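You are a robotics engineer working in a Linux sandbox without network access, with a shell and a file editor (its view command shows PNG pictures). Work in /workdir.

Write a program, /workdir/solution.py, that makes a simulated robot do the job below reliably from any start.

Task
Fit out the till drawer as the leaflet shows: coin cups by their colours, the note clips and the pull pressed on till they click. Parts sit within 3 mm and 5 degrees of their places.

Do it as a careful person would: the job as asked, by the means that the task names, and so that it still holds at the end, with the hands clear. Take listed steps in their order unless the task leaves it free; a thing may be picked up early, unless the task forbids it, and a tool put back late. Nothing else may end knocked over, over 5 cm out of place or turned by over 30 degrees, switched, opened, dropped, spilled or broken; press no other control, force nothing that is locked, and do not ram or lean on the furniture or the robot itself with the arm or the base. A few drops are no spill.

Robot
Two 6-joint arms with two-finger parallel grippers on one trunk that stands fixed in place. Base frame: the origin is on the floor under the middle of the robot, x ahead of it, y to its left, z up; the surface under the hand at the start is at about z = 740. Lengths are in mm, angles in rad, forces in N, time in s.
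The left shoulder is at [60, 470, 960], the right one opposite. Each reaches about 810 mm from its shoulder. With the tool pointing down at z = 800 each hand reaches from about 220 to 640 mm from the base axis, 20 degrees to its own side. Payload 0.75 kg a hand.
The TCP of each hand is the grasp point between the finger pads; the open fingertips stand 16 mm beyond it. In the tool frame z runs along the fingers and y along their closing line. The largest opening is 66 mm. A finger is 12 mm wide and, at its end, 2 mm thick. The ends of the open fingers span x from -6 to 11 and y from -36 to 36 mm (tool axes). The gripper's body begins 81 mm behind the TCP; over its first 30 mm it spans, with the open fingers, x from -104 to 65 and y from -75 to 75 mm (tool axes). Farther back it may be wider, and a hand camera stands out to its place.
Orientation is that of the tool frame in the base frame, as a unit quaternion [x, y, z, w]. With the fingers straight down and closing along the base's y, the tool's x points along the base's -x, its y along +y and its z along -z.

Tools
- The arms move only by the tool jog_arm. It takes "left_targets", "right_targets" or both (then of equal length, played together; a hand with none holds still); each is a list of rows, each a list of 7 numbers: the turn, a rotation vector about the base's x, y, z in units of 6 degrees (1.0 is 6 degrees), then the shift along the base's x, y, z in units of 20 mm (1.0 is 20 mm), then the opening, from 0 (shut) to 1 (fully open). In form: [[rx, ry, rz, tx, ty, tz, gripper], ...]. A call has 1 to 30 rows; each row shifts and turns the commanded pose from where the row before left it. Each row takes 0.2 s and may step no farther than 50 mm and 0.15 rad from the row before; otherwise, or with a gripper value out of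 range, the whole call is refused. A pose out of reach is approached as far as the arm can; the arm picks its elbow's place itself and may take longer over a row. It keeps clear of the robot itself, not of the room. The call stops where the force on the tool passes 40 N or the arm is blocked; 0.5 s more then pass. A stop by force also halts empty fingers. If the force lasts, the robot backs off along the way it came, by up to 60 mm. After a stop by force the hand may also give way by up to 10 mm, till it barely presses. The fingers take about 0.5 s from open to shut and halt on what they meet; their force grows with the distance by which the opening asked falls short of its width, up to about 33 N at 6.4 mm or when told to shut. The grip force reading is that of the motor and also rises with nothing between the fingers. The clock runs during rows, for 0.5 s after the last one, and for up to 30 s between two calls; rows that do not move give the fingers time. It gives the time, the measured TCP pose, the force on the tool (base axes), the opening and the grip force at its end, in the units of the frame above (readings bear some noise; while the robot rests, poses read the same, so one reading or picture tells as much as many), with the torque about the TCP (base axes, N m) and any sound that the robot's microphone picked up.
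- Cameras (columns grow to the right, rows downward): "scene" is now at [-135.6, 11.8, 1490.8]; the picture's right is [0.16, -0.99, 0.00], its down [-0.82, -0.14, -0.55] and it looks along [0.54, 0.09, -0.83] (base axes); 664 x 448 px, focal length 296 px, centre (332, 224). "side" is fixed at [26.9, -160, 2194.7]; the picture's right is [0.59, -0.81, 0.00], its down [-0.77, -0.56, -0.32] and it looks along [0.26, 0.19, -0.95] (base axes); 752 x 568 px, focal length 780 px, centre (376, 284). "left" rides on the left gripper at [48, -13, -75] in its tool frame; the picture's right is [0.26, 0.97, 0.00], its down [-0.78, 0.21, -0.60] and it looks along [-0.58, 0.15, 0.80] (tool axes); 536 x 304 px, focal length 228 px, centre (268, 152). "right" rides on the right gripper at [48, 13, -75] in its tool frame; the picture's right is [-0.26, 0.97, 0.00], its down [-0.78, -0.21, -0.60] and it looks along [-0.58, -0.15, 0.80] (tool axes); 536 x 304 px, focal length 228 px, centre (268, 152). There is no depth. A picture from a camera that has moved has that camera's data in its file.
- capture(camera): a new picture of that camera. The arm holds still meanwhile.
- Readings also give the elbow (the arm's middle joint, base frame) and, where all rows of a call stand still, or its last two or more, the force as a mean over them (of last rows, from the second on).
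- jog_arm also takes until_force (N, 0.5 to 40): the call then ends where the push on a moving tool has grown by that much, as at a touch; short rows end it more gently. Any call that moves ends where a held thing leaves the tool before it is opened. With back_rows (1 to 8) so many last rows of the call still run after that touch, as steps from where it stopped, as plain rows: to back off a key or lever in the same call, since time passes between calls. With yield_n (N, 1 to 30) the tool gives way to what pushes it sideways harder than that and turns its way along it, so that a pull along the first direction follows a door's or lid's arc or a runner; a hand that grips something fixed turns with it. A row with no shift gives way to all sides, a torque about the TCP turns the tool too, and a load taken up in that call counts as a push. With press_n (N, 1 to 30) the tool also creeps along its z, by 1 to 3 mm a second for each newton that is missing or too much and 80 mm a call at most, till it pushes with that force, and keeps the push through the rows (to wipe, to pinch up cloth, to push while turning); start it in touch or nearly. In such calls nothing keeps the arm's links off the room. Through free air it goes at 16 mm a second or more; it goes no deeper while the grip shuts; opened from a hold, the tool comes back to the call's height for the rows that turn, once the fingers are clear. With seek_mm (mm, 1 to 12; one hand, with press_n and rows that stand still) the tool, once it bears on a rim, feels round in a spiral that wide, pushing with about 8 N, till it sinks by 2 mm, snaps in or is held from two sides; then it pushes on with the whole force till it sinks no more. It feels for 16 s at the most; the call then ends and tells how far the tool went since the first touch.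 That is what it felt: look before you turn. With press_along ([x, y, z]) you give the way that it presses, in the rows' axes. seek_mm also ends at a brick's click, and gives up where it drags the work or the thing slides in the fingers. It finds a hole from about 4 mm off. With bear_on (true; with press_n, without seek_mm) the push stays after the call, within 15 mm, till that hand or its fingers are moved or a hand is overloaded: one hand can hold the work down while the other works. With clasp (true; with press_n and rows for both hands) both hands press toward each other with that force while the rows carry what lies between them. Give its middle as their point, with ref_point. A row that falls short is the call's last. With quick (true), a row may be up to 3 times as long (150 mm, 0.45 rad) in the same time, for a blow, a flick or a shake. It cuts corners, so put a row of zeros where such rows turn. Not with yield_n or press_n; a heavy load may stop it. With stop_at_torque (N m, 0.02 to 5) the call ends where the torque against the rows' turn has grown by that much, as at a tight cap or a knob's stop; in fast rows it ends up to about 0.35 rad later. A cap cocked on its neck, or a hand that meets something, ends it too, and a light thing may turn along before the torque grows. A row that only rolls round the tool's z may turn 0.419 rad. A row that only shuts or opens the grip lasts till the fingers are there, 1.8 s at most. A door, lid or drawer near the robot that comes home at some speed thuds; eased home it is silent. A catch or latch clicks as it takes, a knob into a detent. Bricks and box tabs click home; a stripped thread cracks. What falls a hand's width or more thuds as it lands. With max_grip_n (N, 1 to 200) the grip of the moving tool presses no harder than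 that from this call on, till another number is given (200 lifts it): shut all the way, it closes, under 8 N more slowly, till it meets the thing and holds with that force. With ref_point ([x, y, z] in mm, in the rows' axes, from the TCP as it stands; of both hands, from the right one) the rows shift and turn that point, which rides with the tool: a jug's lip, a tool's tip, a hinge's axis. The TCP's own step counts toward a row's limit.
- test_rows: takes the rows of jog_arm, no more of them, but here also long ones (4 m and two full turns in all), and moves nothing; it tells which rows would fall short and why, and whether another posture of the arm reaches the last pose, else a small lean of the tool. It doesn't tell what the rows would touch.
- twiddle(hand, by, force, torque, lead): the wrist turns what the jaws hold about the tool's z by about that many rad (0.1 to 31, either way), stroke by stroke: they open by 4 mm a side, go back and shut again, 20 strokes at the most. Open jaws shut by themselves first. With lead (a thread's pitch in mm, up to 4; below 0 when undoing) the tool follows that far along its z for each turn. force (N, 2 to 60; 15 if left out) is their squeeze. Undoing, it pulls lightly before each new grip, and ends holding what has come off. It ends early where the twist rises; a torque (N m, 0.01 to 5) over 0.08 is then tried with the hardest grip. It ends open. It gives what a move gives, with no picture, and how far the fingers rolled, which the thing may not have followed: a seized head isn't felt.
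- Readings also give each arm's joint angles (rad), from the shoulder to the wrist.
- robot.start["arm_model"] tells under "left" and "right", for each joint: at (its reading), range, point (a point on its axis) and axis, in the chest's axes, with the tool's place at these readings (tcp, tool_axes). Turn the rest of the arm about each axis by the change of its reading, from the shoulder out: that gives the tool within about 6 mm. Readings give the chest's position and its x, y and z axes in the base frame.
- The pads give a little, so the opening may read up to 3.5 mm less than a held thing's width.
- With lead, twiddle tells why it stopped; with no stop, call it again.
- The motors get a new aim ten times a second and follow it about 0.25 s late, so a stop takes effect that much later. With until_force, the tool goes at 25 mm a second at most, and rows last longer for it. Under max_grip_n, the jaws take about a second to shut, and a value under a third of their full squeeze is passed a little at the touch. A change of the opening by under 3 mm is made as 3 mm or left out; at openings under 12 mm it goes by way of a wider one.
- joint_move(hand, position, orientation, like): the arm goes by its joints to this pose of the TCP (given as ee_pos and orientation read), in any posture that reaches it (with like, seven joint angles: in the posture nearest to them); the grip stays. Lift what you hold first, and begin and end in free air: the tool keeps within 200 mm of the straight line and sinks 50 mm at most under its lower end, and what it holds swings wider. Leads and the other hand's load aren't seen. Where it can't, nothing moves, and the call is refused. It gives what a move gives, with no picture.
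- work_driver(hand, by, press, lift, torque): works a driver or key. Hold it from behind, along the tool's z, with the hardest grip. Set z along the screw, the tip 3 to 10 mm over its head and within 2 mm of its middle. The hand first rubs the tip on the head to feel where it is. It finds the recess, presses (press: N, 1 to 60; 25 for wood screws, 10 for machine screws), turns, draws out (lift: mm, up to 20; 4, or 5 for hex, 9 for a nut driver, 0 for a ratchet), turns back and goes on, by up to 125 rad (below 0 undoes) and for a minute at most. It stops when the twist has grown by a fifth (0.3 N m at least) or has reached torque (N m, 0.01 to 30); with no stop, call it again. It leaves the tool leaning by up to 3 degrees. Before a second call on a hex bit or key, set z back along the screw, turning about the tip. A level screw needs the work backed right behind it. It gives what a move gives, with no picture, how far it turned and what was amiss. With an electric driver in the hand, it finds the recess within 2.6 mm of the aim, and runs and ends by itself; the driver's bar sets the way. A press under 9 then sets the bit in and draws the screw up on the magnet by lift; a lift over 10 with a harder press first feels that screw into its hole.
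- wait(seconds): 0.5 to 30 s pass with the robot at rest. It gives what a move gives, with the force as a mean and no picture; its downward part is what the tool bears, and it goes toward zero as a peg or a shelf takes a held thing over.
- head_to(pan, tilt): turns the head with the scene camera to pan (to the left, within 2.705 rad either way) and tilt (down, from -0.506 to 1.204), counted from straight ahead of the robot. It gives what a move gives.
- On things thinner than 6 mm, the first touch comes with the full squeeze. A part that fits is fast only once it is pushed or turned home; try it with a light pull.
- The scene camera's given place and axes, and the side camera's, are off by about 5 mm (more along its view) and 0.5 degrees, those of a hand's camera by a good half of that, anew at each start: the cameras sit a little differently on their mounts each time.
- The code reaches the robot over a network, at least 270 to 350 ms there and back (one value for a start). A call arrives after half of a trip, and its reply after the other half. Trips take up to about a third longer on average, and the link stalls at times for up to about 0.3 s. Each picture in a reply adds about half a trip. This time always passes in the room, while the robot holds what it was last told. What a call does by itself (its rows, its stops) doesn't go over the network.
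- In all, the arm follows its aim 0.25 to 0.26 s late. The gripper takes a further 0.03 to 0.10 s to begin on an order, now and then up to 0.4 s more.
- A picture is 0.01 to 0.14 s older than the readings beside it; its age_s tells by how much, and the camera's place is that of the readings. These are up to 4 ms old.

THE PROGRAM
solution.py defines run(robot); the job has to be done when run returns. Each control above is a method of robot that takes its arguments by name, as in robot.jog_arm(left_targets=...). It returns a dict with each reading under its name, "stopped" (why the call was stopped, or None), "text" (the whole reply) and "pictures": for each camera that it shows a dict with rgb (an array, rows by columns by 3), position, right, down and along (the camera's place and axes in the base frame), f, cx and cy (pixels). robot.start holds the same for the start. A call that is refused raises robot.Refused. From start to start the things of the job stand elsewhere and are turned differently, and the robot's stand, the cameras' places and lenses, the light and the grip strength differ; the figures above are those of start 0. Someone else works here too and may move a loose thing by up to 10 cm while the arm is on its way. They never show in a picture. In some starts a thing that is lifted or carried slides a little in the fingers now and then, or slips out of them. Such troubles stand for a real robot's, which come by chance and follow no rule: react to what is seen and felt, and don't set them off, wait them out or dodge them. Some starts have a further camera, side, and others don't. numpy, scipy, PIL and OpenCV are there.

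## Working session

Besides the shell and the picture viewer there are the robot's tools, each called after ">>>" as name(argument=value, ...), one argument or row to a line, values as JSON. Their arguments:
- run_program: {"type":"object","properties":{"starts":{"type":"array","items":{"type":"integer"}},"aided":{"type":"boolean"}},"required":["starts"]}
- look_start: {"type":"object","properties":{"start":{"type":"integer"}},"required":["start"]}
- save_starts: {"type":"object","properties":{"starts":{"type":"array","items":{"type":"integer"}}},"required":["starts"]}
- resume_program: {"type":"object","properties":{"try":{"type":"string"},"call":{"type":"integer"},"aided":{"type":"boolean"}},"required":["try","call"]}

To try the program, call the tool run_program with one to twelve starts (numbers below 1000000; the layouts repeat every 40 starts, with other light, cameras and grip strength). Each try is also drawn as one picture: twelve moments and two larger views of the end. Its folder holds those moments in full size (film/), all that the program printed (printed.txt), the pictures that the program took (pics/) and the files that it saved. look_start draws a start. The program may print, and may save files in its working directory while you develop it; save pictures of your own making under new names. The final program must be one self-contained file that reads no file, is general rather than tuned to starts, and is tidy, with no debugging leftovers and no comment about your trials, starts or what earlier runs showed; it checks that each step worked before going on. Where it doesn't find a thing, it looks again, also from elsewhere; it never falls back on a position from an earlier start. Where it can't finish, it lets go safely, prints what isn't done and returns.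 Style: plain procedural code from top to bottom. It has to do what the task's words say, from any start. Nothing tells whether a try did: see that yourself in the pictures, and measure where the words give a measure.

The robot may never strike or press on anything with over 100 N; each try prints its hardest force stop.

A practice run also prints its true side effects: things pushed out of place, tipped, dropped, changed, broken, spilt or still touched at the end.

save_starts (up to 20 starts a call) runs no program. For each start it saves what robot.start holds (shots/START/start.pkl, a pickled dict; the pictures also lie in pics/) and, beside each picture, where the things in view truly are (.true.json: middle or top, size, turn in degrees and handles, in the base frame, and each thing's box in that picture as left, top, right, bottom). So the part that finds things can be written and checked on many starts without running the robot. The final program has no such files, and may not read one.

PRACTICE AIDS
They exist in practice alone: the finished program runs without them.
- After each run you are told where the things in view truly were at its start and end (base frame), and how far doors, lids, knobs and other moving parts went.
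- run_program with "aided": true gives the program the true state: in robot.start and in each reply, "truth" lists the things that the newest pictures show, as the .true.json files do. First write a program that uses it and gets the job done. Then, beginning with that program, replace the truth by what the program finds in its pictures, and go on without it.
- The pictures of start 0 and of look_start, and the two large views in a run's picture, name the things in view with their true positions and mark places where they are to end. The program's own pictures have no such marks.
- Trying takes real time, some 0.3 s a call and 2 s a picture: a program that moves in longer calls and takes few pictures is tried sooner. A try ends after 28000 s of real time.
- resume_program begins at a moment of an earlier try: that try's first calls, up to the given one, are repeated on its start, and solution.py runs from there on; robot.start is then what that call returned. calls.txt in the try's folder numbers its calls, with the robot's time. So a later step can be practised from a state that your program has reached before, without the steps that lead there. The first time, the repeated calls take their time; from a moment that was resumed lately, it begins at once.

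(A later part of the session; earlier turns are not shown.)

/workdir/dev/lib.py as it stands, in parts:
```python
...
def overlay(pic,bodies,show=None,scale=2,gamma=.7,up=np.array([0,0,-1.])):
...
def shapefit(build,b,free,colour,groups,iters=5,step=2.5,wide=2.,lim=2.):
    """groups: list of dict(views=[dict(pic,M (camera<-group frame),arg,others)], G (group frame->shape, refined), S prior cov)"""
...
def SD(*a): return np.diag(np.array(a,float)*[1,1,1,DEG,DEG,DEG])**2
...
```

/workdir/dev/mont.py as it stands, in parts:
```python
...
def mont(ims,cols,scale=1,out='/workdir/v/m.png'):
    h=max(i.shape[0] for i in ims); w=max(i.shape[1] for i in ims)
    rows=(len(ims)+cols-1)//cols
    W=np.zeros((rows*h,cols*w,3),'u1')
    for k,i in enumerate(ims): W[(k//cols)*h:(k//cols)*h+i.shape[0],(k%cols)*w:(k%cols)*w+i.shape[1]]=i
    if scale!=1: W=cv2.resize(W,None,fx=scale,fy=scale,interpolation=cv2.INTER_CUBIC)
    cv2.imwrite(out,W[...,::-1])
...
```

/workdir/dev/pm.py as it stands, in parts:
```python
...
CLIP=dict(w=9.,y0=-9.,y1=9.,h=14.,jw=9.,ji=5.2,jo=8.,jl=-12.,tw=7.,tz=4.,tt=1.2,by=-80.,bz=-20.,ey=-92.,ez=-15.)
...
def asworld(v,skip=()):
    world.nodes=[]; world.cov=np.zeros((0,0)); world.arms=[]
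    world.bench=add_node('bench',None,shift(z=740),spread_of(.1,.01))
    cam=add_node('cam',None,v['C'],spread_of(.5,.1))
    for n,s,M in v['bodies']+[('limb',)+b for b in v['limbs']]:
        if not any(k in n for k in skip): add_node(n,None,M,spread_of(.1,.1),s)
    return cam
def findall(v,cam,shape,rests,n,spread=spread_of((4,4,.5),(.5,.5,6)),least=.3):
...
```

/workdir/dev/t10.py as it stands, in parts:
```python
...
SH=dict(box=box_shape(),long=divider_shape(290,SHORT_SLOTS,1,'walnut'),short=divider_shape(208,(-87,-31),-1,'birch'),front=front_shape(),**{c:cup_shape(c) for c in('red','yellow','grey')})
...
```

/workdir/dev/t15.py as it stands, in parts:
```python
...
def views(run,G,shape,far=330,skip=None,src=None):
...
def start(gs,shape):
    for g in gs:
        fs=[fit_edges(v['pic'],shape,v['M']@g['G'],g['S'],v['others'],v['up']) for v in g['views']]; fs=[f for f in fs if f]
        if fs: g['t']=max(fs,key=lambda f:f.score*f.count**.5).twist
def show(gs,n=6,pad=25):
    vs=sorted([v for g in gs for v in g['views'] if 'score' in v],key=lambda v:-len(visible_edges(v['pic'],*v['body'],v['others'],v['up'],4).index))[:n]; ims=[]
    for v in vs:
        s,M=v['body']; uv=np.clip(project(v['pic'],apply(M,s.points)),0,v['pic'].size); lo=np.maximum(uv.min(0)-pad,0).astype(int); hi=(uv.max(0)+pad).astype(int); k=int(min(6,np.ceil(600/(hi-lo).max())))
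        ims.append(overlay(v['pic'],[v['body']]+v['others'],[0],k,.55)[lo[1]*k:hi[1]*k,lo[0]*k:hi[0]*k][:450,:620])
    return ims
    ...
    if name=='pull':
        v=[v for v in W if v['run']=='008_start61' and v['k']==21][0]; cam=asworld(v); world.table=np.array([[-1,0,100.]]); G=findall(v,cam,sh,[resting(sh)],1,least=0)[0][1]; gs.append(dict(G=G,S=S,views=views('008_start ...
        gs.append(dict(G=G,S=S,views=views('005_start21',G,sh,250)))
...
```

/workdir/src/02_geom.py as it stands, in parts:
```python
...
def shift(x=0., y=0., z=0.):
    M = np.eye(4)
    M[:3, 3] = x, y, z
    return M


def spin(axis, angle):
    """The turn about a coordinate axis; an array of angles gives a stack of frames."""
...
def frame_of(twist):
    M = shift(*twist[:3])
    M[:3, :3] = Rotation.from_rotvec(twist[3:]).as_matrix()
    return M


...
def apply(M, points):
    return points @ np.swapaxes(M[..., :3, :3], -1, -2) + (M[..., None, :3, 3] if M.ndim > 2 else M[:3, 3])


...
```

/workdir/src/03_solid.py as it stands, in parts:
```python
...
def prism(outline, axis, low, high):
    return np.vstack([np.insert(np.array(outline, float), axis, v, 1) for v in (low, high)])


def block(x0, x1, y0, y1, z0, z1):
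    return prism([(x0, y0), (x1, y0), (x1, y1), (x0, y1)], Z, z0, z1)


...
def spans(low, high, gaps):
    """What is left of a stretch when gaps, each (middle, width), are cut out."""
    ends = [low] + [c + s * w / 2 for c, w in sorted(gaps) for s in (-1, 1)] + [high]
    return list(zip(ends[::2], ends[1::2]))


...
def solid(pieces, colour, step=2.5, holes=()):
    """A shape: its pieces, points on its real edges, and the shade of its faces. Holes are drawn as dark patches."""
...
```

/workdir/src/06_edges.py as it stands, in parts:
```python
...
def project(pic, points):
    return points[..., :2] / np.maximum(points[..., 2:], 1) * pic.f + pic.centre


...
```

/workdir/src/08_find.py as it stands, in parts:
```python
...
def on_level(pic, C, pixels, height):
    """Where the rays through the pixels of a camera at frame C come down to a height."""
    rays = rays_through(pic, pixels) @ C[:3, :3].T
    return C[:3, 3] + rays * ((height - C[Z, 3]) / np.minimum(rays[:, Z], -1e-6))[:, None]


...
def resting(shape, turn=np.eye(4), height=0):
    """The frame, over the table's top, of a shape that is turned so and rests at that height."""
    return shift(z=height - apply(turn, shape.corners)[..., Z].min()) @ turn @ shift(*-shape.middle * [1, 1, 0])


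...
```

View /workdir/v/m.png

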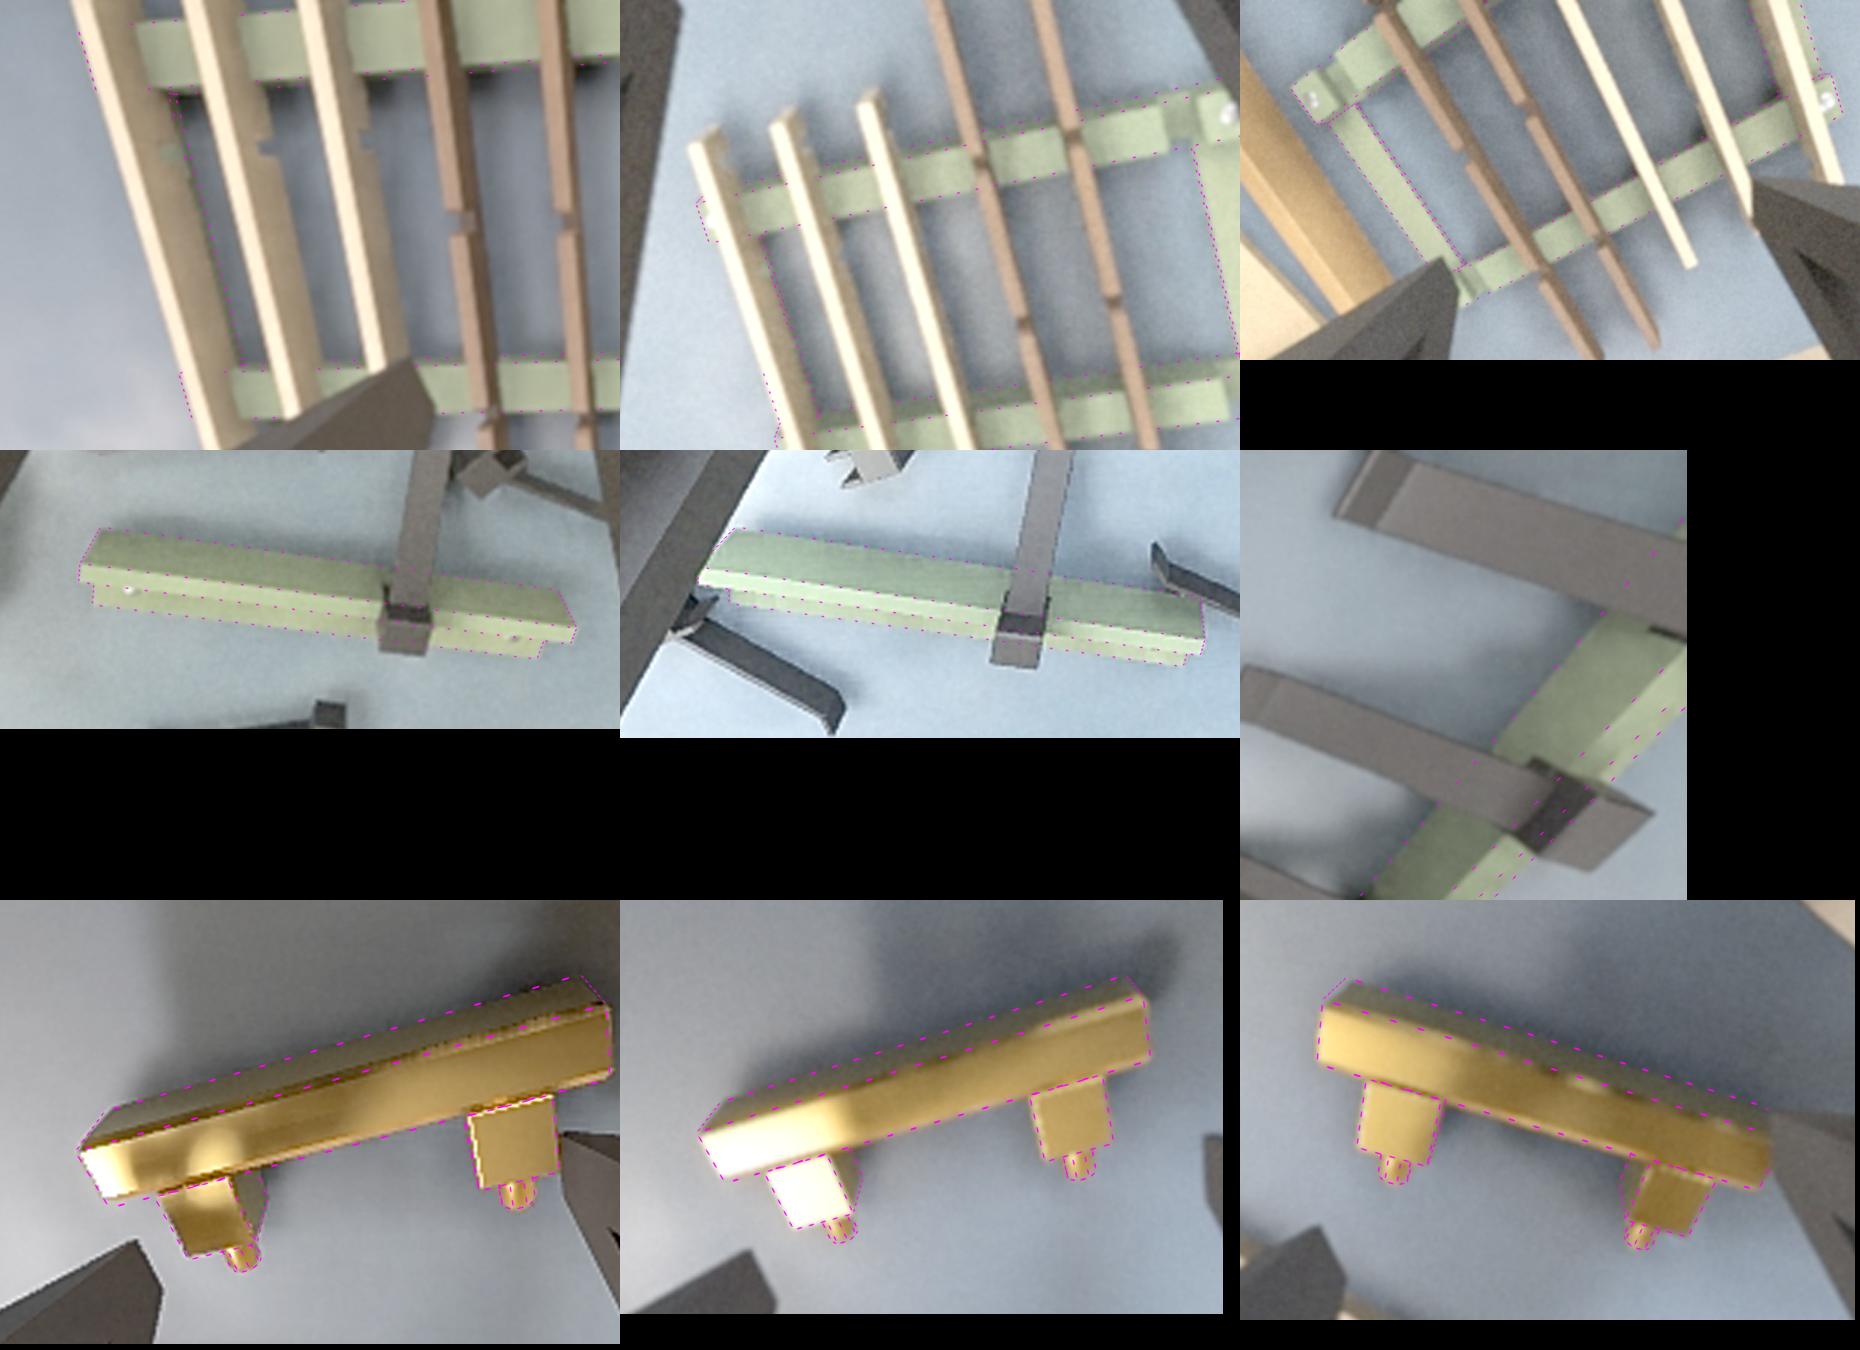

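```bash
cd /workdir/dev; cat > t16.py <<'E'
from t15 import *
TONES['black']=[(-3,-.15),(.02,.32),(-.03,.32)]
b=dict(CLIP); b.update(h=16,tz=8,bz=-16,ez=-12)
def clip_p(b):
    g=Record(**b)
    return [block(-g.w,g.w,g.y0,g.y1,0,g.h)]+[block(-g.w,g.w,s*g.ji,s*g.jo,g.jl,0) for s in(-1,1)]+[prism([(g.y0,g.tz-g.tt),(g.y0,g.tz+g.tt),(g.by,g.bz+g.tt),(g.by,g.bz-g.tt)],X,-g.tw,g.tw),prism([(g.by,g.bz+g.tt),(g.by,g.bz-g.tt),(g.ey,g.ez-g.tt),(g.ey,g.ez+g.tt)],X,-g.tw,g.tw)]
del b['jw']
for rep in range(3):
    sh=solid(clip_p(b),'black'); gs=[]
    for run,k,n in [('005_start21',27,1),('005_start21',23,2),('009_start50',1,3),('009_start55',7,2),('009_start64',7,2),('009_start42',7,2)]:
        v=[v for v in V+W if v['run']==run and v['k']==k][0]; cam=asworld(v); world.table=np.array([[-1,0,400.],[1,0,-750],[0,1,-560]]); v['pic'].maps={}
        for sc,G in findall(v,cam,sh,[resting(sh,spin(Y,a*np.pi/2)) for a in(-1,1)]+[shift(z=27.3)],n,least=.3):
            hang=G[2,2]>.7; gs.append(dict(G=G,S=SD(3,3,.5,4,1,4) if hang else SD(.2,3,3,4,1,2),views=views(run,G,sh,260),hang=hang))
    print(len(gs),[g['hang']*1 for g in gs])
    start(gs,sh); b=shapefit(clip_p,b,[k for k in b],'black',gs,wide=5 if rep<2 else 2,lim=3,iters=6)
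for g in gs: print((g['G']@frame_of(g['t']))[2],end='')
mont(show(gs,9),3); pickle.dump(b,open('clip.pkl','wb'))
E
time python t16.py
```

```text
12 [np.int64(0), np.int64(1), np.int64(1), np.int64(0), np.int64(1), np.int64(0), np.int64(0), np.int64(1), np.int64(1), np.int64(0), np.int64(0), np.int64(1)]
[0.14 0.49 0.78] w=9.98±0.1 y0=-8.31±0.4 y1=11.62±0.4 h=15.18±0.3 ji=5.51±0.3 jo=7.35±0.3 jl=-9.9±0.4 tw=8.03±0.1 tz=8.03±0.4 tt=0.22±0.1 by=-82.48±0.8 bz=-21.55±1.3 ey=-91.05±0.4 ez=-17.37±1.5
12 [np.int64(1), np.int64(1), np.int64(1), np.int64(1), np.int64(0), np.int64(0), np.int64(1), np.int64(0), np.int64(1), np.int64(0), np.int64(0), np.int64(0)]
[0.   0.39 0.82] w=9.86±0.1 y0=-7.2±0.5 y1=12.87±0.4 h=14.92±0.3 ji=4.58±0.3 jo=4.77±0.3 jl=-10.26±0.9 tw=8.34±0.1 tz=4.87±0.4 tt=-0.0±0.2 by=-77.74±2.0 bz=-26.06±1.7 ey=-88.82±0.5 ez=-22.82±1.6Traceback (most recent call last):
  File "/workdir/dev/t16.py", line 9, in <module>
    sh=solid(clip_p(b),'black'); gs=[]
  File "/workdir/src/03_solid.py", line 79, in solid
    planes = np.array([np.resize(faces(c), (MOST_FACES, 4)) for c in pieces])
                                 ~~~~~^^^
  File "/workdir/src/03_solid.py", line 28, in faces
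    planes = ConvexHull(corners).equations
             ~~~~~~~~~~^^^^^^^^^
  File "scipy/spatial/_qhull.pyx", line 2492, in scipy.spatial._qhull.ConvexHull.__init__
  File "scipy/spatial/_qhull.pyx", line 356, in scipy.spatial._qhull._Qhull.__init__
scipy.spatial._qhull.QhullError: QH6154 Qhull precision error: Initial simplex is flat (facet 1 is coplanar with the interior point)

While executing:  | qhull i Qt
Options selected for Qhull 2020.2.r 2020/08/31:
  run-id 1059602703  incidence  Qtriangulate  _pre-merge  _zero-centrum
  _max-width 71  Error-roundoff 9.3e-14  _one-merge 6.5e-13
  _near-inside 3.2e-12  Visible-distance 1.9e-13  U-max-coplanar 1.9e-13
  Width-outside 3.7e-13  _wide-facet 1.1e-12  _maxoutside 7.4e-13

precision problems (corrected unless 'Q0' or an error)
      2 degenerate hyperplanes recomputed with gaussian elimination
      2 nearly singular or axis-parallel hyperplanes
      2 zero divisors during back substitute
      3 zero divisors during gaussian elimination

The input to qhull appears to be less than 3 dimensional, or a
computation has overflowed.

Qhull could not construct a clearly convex simplex from points:
- p1(v4):  -8.3  -7.2   4.9
- p2(v3):  -8.3   -78   -26
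- p4(v2):   8.3  -7.2   4.9
- p0(v1):  -8.3  -7.2   4.9

The center point is coplanar with a facet, or a vertex is coplanar
with a neighboring facet.  The maximum round off error for
computing distances is 9.3e-14.  The center point, facets and distances
to the center point are as follows:

center point    -4.17   -24.84   -2.862

facet p2 p4 p0 distance= -5.8e-15
facet p1 p4 p0 distance=  -18
facet p1 p2 p0 distance= -4.2
facet p1 p2 p4 distance= 4.4e-16

These points either have a maximum or minimum x-coordinate, or
they maximize the determinant for k coordinates.  Trial points
are first selected from points that maximize a coordinate.

The min and max coordinates for each dimension are:
  0:     -8.34      8.34  difference= 16.68
  1:    -77.74  -2.225e-308  difference= 77.74
  2:    -26.06      4.87  difference= 30.93

If the input should be full dimensional, you have several options that
may determine an initial simplex:
  - use 'QJ'  to joggle the input and make it full dimensional
  - use 'QbB' to scale the points to the unit cube
  - use 'QR0' to randomly rotate the input for different maximum points
  - use 'Qs'  to search all points for the initial simplex
  - use 'En'  to specify a maximum roundoff error less than 9.3e-14.
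  - trace execution with 'T3' to see the determinant for each point.

If the input is lower dimensional:
  - use 'QJ' to joggle the input and make it full dimensional
  - use 'Qbk:0Bk:0' to delete coordinate k from the input.  You should
    pick the coordinate with the least range.  The hull will have the
    correct topology.
  - determine the flat containing the points, rotate the points
    into a coordinate plane, and delete the other coordinates.
  - add one or more points to make the input full dimensional.


real	0m8.355s
user	0m7.187s
sys	0m1.161s
```

View /workdir/v/m.png

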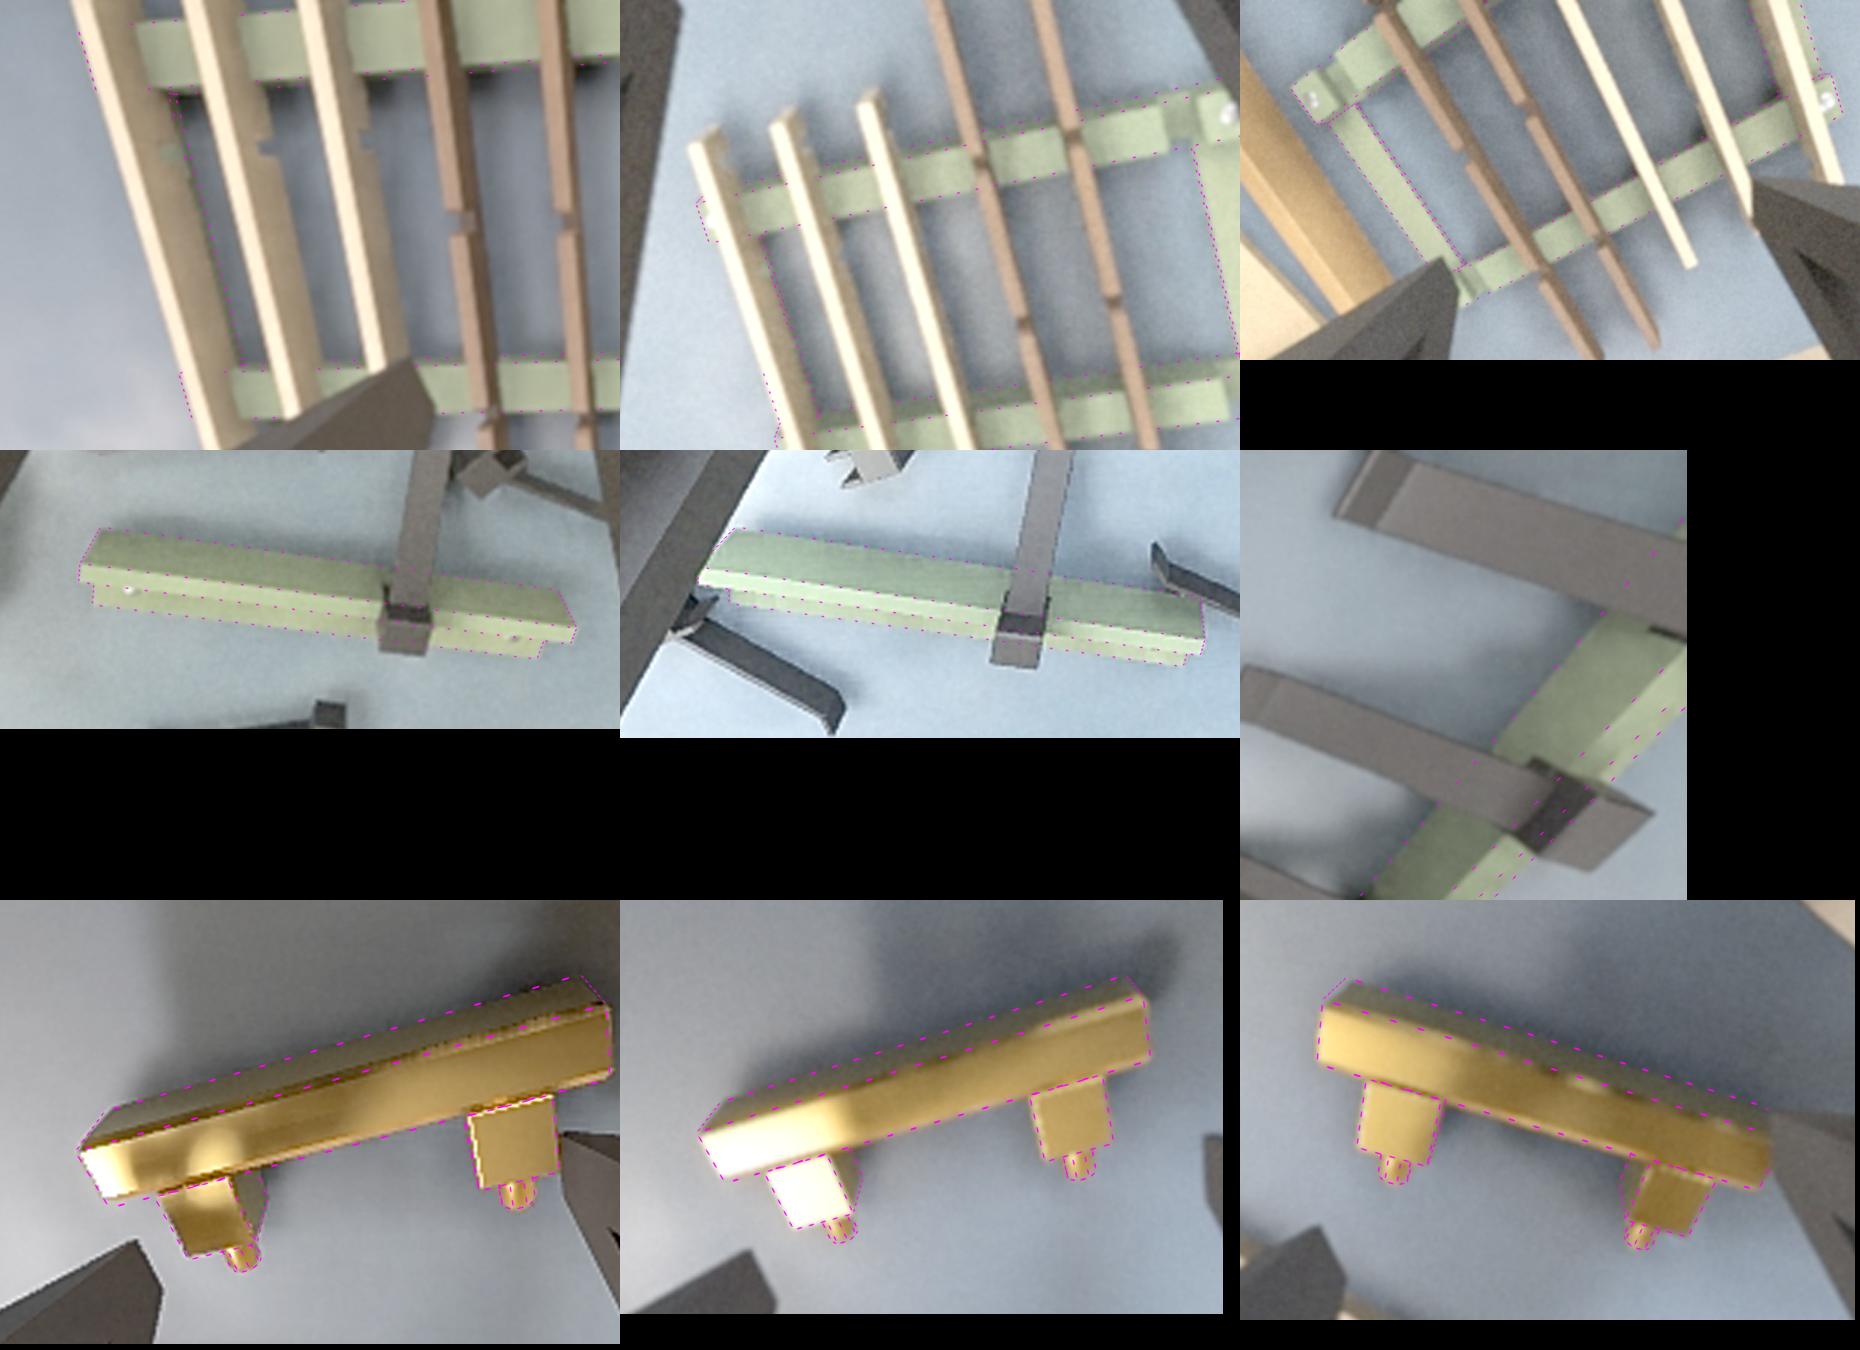

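```bash
cd /workdir/dev; cat > t17.py <<'E'
from t15 import *
ims=[]
v=[v for v in W if v['run']=='005_start21' and v['k']==27][0]
A=on_level(v['pic'],v['C'],np.array([[(845-643)/1.2,(1160-1095)/1.2],[(1020-643)/1.2,(1205-1095)/1.2]]),759); d=A[1]-A[0]; G=shift(*A[0][:2],0)@spin(Z,np.arctan2(d[1],d[0]))
for k in(27,28,26):
    v=[v for v in W if v['run']=='005_start21' and v['k']==k][0]
    g=np.stack(np.meshgrid(np.arange(-20,105,.1),np.arange(-25,20,.1)),-1); P=np.dstack([g,np.full(g.shape[:2],759.3)])
    im=cv2.remap(v['pic'].rgb,project(v['pic'],apply(inv(v['C'])@G,P)).astype('f4'),None,cv2.INTER_CUBIC); im=(np.clip(im/np.percentile(im,90),0,1)**.6*255).astype('u1')
    im[::100,::4]=(255,0,0); im[::4,::100]=(255,0,0); ims.append(im); print(apply(inv(G),v['C'][:3,3]))
mont(ims,1)
E
python t17.py
```

```text
[ 42.62  36.67 882.87]
[106.63  -4.55 859.91]
[-145.57   94.44  863.6 ]/workdir/dev/t17.py:8: RuntimeWarning: invalid value encountered in divide
  im=cv2.remap(v['pic'].rgb,project(v['pic'],apply(inv(v['C'])@G,P)).astype('f4'),None,cv2.INTER_CUBIC); im=(np.clip(im/np.percentile(im,90),0,1)**.6*255).astype('u1')
/workdir/dev/t17.py:8: RuntimeWarning: invalid value encountered in cast
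  im=cv2.remap(v['pic'].rgb,project(v['pic'],apply(inv(v['C'])@G,P)).astype('f4'),None,cv2.INTER_CUBIC); im=(np.clip(im/np.percentile(im,90),0,1)**.6*255).astype('u1')
```

View /workdir/v/m.png

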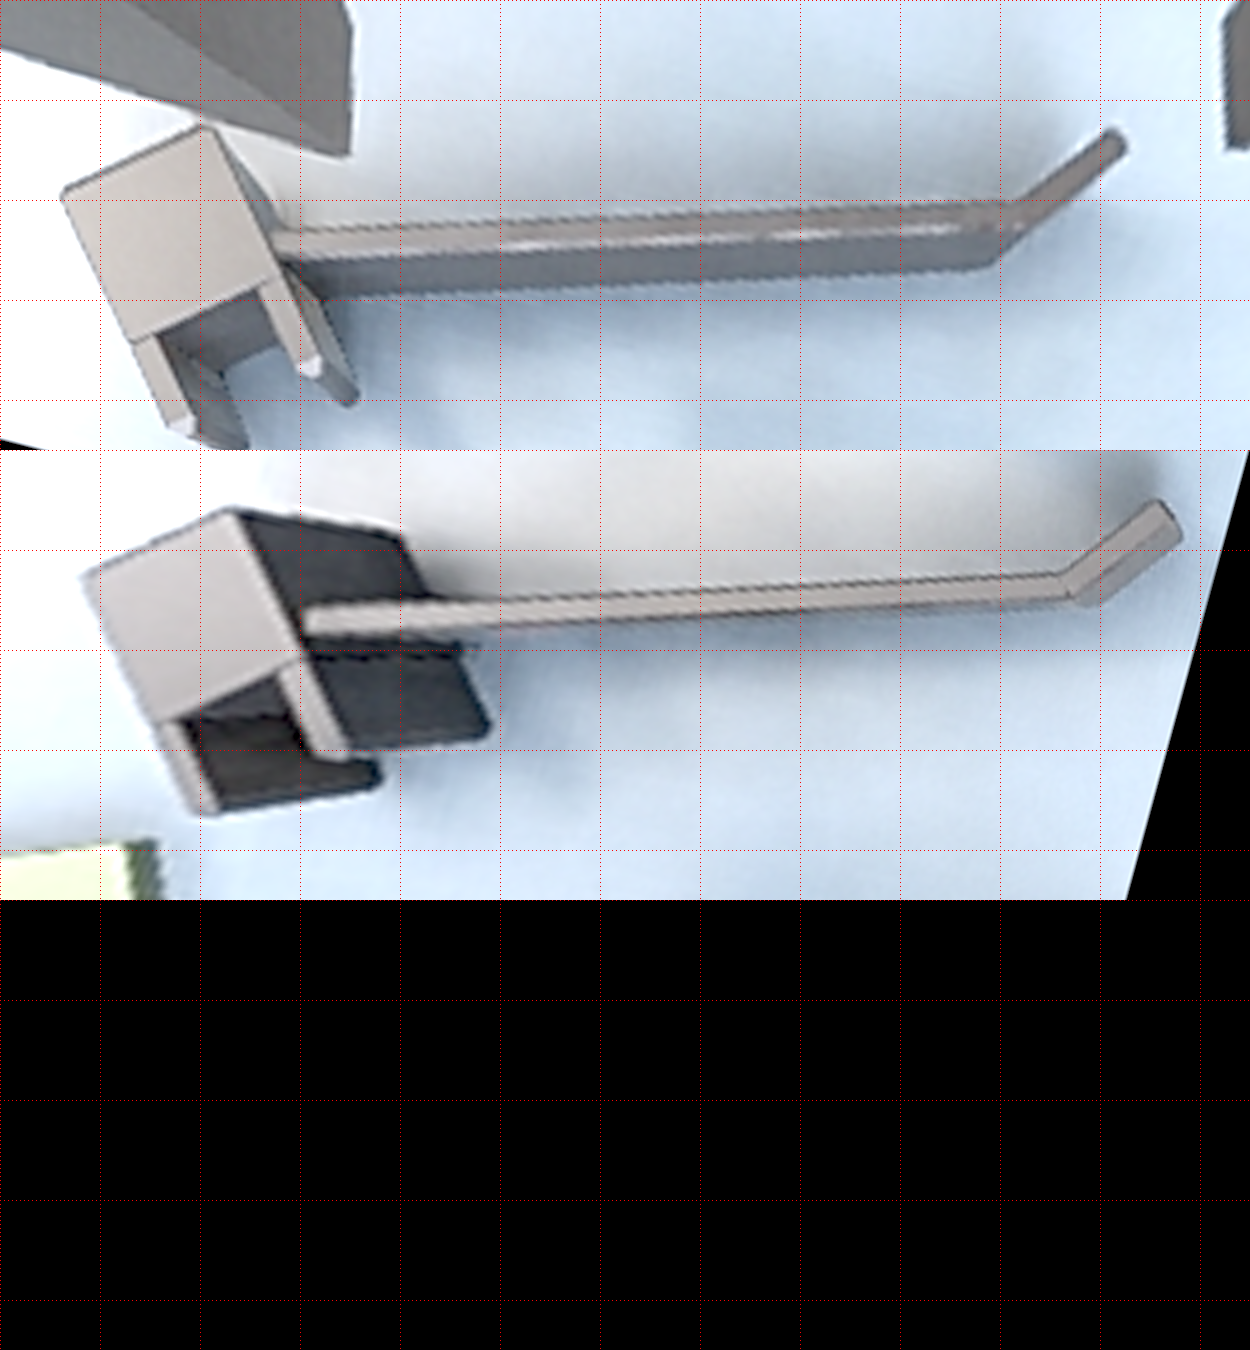

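```bash
cd /workdir/dev; cat > t16.py <<'E'
from t15 import *
from t10 import SH
TONES['black']=[(-3,-.15),(.02,.32),(-.03,.32)]
b=dict(w=10.,y=8.1,h=16.3,ji=5.4,jl=-11.,tw=8.,tz=2.8,tt=1.5,by=-76.5,bz=-25.5,ey=-88.8,ez=-22.6)
def clip_p(b):
    g=Record(**b)
    return [block(-g.w,g.w,-g.y,g.y,0,g.h)]+[block(-g.w,g.w,s*g.ji,s*g.y,g.jl,0) for s in(-1,1)]+[prism([(-g.y,g.tz-g.tt),(-g.y,g.tz+g.tt),(g.by,g.bz+g.tt),(g.by,g.bz-g.tt)],X,-g.tw,g.tw),prism([(g.by,g.bz+g.tt),(g.by,g.bz-g.tt),(g.ey,g.ez-g.tt),(g.ey,g.ez+g.tt)],X,-g.tw,g.tw)]
for rep in range(2):
    sh=solid(clip_p(b),'black'); gs=[]
    for run,k,n in [('005_start21',27,1),('005_start21',23,2),('009_start50',1,3),('009_start55',7,2),('009_start64',7,2),('009_start42',7,2)]:
        v=[v for v in V+W if v['run']==run and v['k']==k][0]; cam=asworld(v); world.table=np.array([[-1,0,400.],[1,0,-750],[0,1,-560]]); v['pic'].maps={}
        for sc,G in findall(v,cam,sh,[resting(sh,spin(Y,a*np.pi/2)) for a in(-1,1)]+[shift(z=27.3)],n,least=.45):
            hang=G[2,2]>.7; gs.append(dict(G=G,S=SD(3,3,.5,2,1,4) if hang else SD(.3,3,3,4,1,2),views=views(run,G,sh,200),hang=hang)); print('%.2f'%sc,end=' ')
    start(gs,sh); b=shapefit(clip_p,b,[k for k in b],'black',gs,wide=1.5,lim=.3,iters=4)
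for g in gs: print((g['G']@frame_of(g['t']))[2],end='')
def part(name,build,b,col,runs,far=220):
    gs=[]
    for r in runs:
        v=[v for v in V+W if v['run']==r][-1]
        for n,s,G in v['bodies']:
            if name in n: gs.append(dict(G=G,S=SD(1,1,.2,.3,.1,1),views=views(r,G,s,far,lambda n,M:norm(M[:3,3]-G[:3,3])<5)))
    print(name); shapefit(build,b,list(b),col,gs,wide=1.5,lim=.5)
R=['005_start21','008_start61']
part('oak',lambda b:[block(-b['L'],b['L'],-b['t'],b['t'],-b['h'],b['h'])],dict(L=145,t=6,h=23),'oak',R)
part('long',lambda b:[block(-b['L'],b['L'],-b['t'],b['t'],-13,b['z'])]+[block(a,c,-b['t'],b['t'],b['z'],13) for a,c in spans(-b['L'],b['L'],[(x*b['x'],b['w']) for x in(-1,0,1)])],dict(L=145,t=3,z=0,x=72,w=6.6),'walnut',R)
part('short',lambda b:[block(-b['L'],b['L'],-b['t'],b['t'],b['z'],13)]+[block(a,c,-b['t'],b['t'],-13,b['z']) for a,c in spans(-b['L'],b['L'],[(b['x1'],b['w']),(b['x2'],b['w'])])],dict(L=104,t=3,z=0,x1=-87,x2=-31,w=6.6),'birch',R)
def cup(b):
    g=Record(**b); return [block(-g.x,g.x,-g.y,g.y,-20,g.f)]+[block((g.x-g.t)*s,g.x*s,-g.y,g.y,g.f,g.h) for s in(-1,1)]+[block(g.t-g.x,g.x-g.t,(g.y-g.t)*s,g.y*s,g.f,g.h) for s in(-1,1)]
part('cup',cup,dict(x=16,y=24.5,f=-17,t=3,h=20),'yellow',['005_start21','009_start50','009_start55'],200)
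v=[v for v in W if v['run']=='008_start61' and v['k']==11][0]; G=[M for n,s,M in v['bodies'] if 'oak' in n][0]
g=np.stack(np.meshgrid(np.arange(-45,45,.1),np.arange(26,-26,-.1)),-1); P=np.insert(g,1,-6,2)
im=cv2.remap(v['pic'].rgb,project(v['pic'],apply(inv(v['C'])@G,P)).astype('f4'),None,cv2.INTER_CUBIC); im=(np.clip(im/np.percentile(im,98),0,1)**.8*255).astype('u1'); im[60::100,::4]=(255,0,0); im[::4,50::100]=(255,0,0)
mont([im],1,.8)
E
time python t16.py 2>&1 | tail -20
```

```text
0.64 0.72 0.64 0.72 0.73 0.72 0.71 0.70 0.74 0.71 0.73 0.55 [0.13 0.25 0.77] w=10.02±0.2 y=8.41±0.2 h=16.77±0.4 ji=5.17±0.3 jl=-10.14±0.5 tw=8.21±0.1 tz=3.93±0.5 tt=1.4±0.1 by=-77.11±0.8 bz=-25.65±1.0 ey=-89.49±0.5 ez=-21.75±1.3
0.65 0.75 0.64 0.73 0.72 0.71 0.73 0.70 0.69 0.76 0.72 0.55 [0.14 0.25 0.77] w=10.06±0.2 y=8.47±0.2 h=16.99±0.4 ji=4.97±0.3 jl=-9.62±0.5 tw=8.29±0.1 tz=4.32±0.4 tt=1.31±0.1 by=-77.41±0.8 bz=-25.11±1.0 ey=-90.06±0.5 ez=-20.59±1.3
[  1.     0.03  -0.01 750.7 ][  0.01   0.01   1.   767.98][ -0.01   0.01   1.   767.61][  1.     0.    -0.   749.83][  0.    -0.     1.   767.23][  1.    -0.     0.   749.68][  1.    -0.     0.   749.97][  1.     0.    -0.   749.91][  1.     0.     0.   750.03][  0.    -0.     1.   767.41][  1.     0.     0.   750.12][  1.     0.    -0.   749.91]oak
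[0.61 0.73 0.79] L=144.32±0.7 t=6.08±0.1 h=22.07±0.1
long
[0.58 0.68 0.79] L=144.71±0.3 t=3.04±0.1 z=-0.17±0.5 x=71.7±0.2 w=6.78±0.2
short
[0.39 0.49 0.78] L=103.77±0.2 t=2.97±0.1 z=0.6±0.7 x1=-86.92±0.3 x2=-30.49±0.2 w=6.83±0.3
cup
[0.04 0.22 0.43] x=15.94±0.2 y=24.2±0.2 f=-19.5±1.3 t=2.86±0.2 h=20.68±0.4
real	0m9.621s
user	0m8.352s
sys	0m1.261s
```

```bash
cd /workdir/dev; cp ../v/m.png ../v/holes.png; sed -i '/^def part/,$d' t16.py; cat >> t16.py <<'E'
vs=sorted([v for g in gs for v in g['views'] if 'score' in v],key=lambda v:v['score']); print(len(vs),np.array([v['score'] for v in vs])); ims=[]
for v in vs[::max(1,len(vs)//11)][:11]:
    s,M=v['body']; uv=np.clip(project(v['pic'],apply(M,s.points)),0,v['pic'].size); lo=np.maximum(uv.min(0)-15,0).astype(int); hi=(uv.max(0)+15).astype(int); k=int(max(1,min(4,400//(hi-lo).max())))
    ims.append(overlay(v['pic'],[v['body']]+v['others'],[0],k,.8)[lo[1]*k:hi[1]*k,lo[0]*k:hi[0]*k][:300,:420])
mont(ims+[cv2.resize(cv2.imread('../v/holes.png')[...,::-1],(420,243))],4)
E
python t16.py 2>&1 | tail -4
```

```text
0.64 0.72 0.64 0.72 0.73 0.72 0.71 0.70 0.74 0.71 0.73 0.55 [0.13 0.25 0.77] w=10.02±0.2 y=8.41±0.2 h=16.77±0.4 ji=5.17±0.3 jl=-10.14±0.5 tw=8.21±0.1 tz=3.93±0.5 tt=1.4±0.1 by=-77.11±0.8 bz=-25.65±1.0 ey=-89.49±0.5 ez=-21.75±1.3
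0.65 0.75 0.64 0.73 0.72 0.71 0.73 0.70 0.69 0.76 0.72 0.55 [0.14 0.25 0.77] w=10.06±0.2 y=8.47±0.2 h=16.99±0.4 ji=4.97±0.3 jl=-9.62±0.5 tw=8.29±0.1 tz=4.32±0.4 tt=1.31±0.1 by=-77.41±0.8 bz=-25.11±1.0 ey=-90.06±0.5 ez=-20.59±1.3
[  1.     0.03  -0.01 750.7 ][  0.01   0.01   1.   767.98][ -0.01   0.01   1.   767.61][  1.     0.    -0.   749.83][  0.    -0.     1.   767.23][  1.    -0.     0.   749.68][  1.    -0.     0.   749.97][  1.     0.    -0.   749.91][  1.     0.     0.   750.03][  0.    -0.     1.   767.41][  1.     0.     0.   750.12][  1.     0.    -0.   749.91]9 [0.1  0.15 0.16 0.21 0.25 0.28 0.7  0.76 0.83]
```

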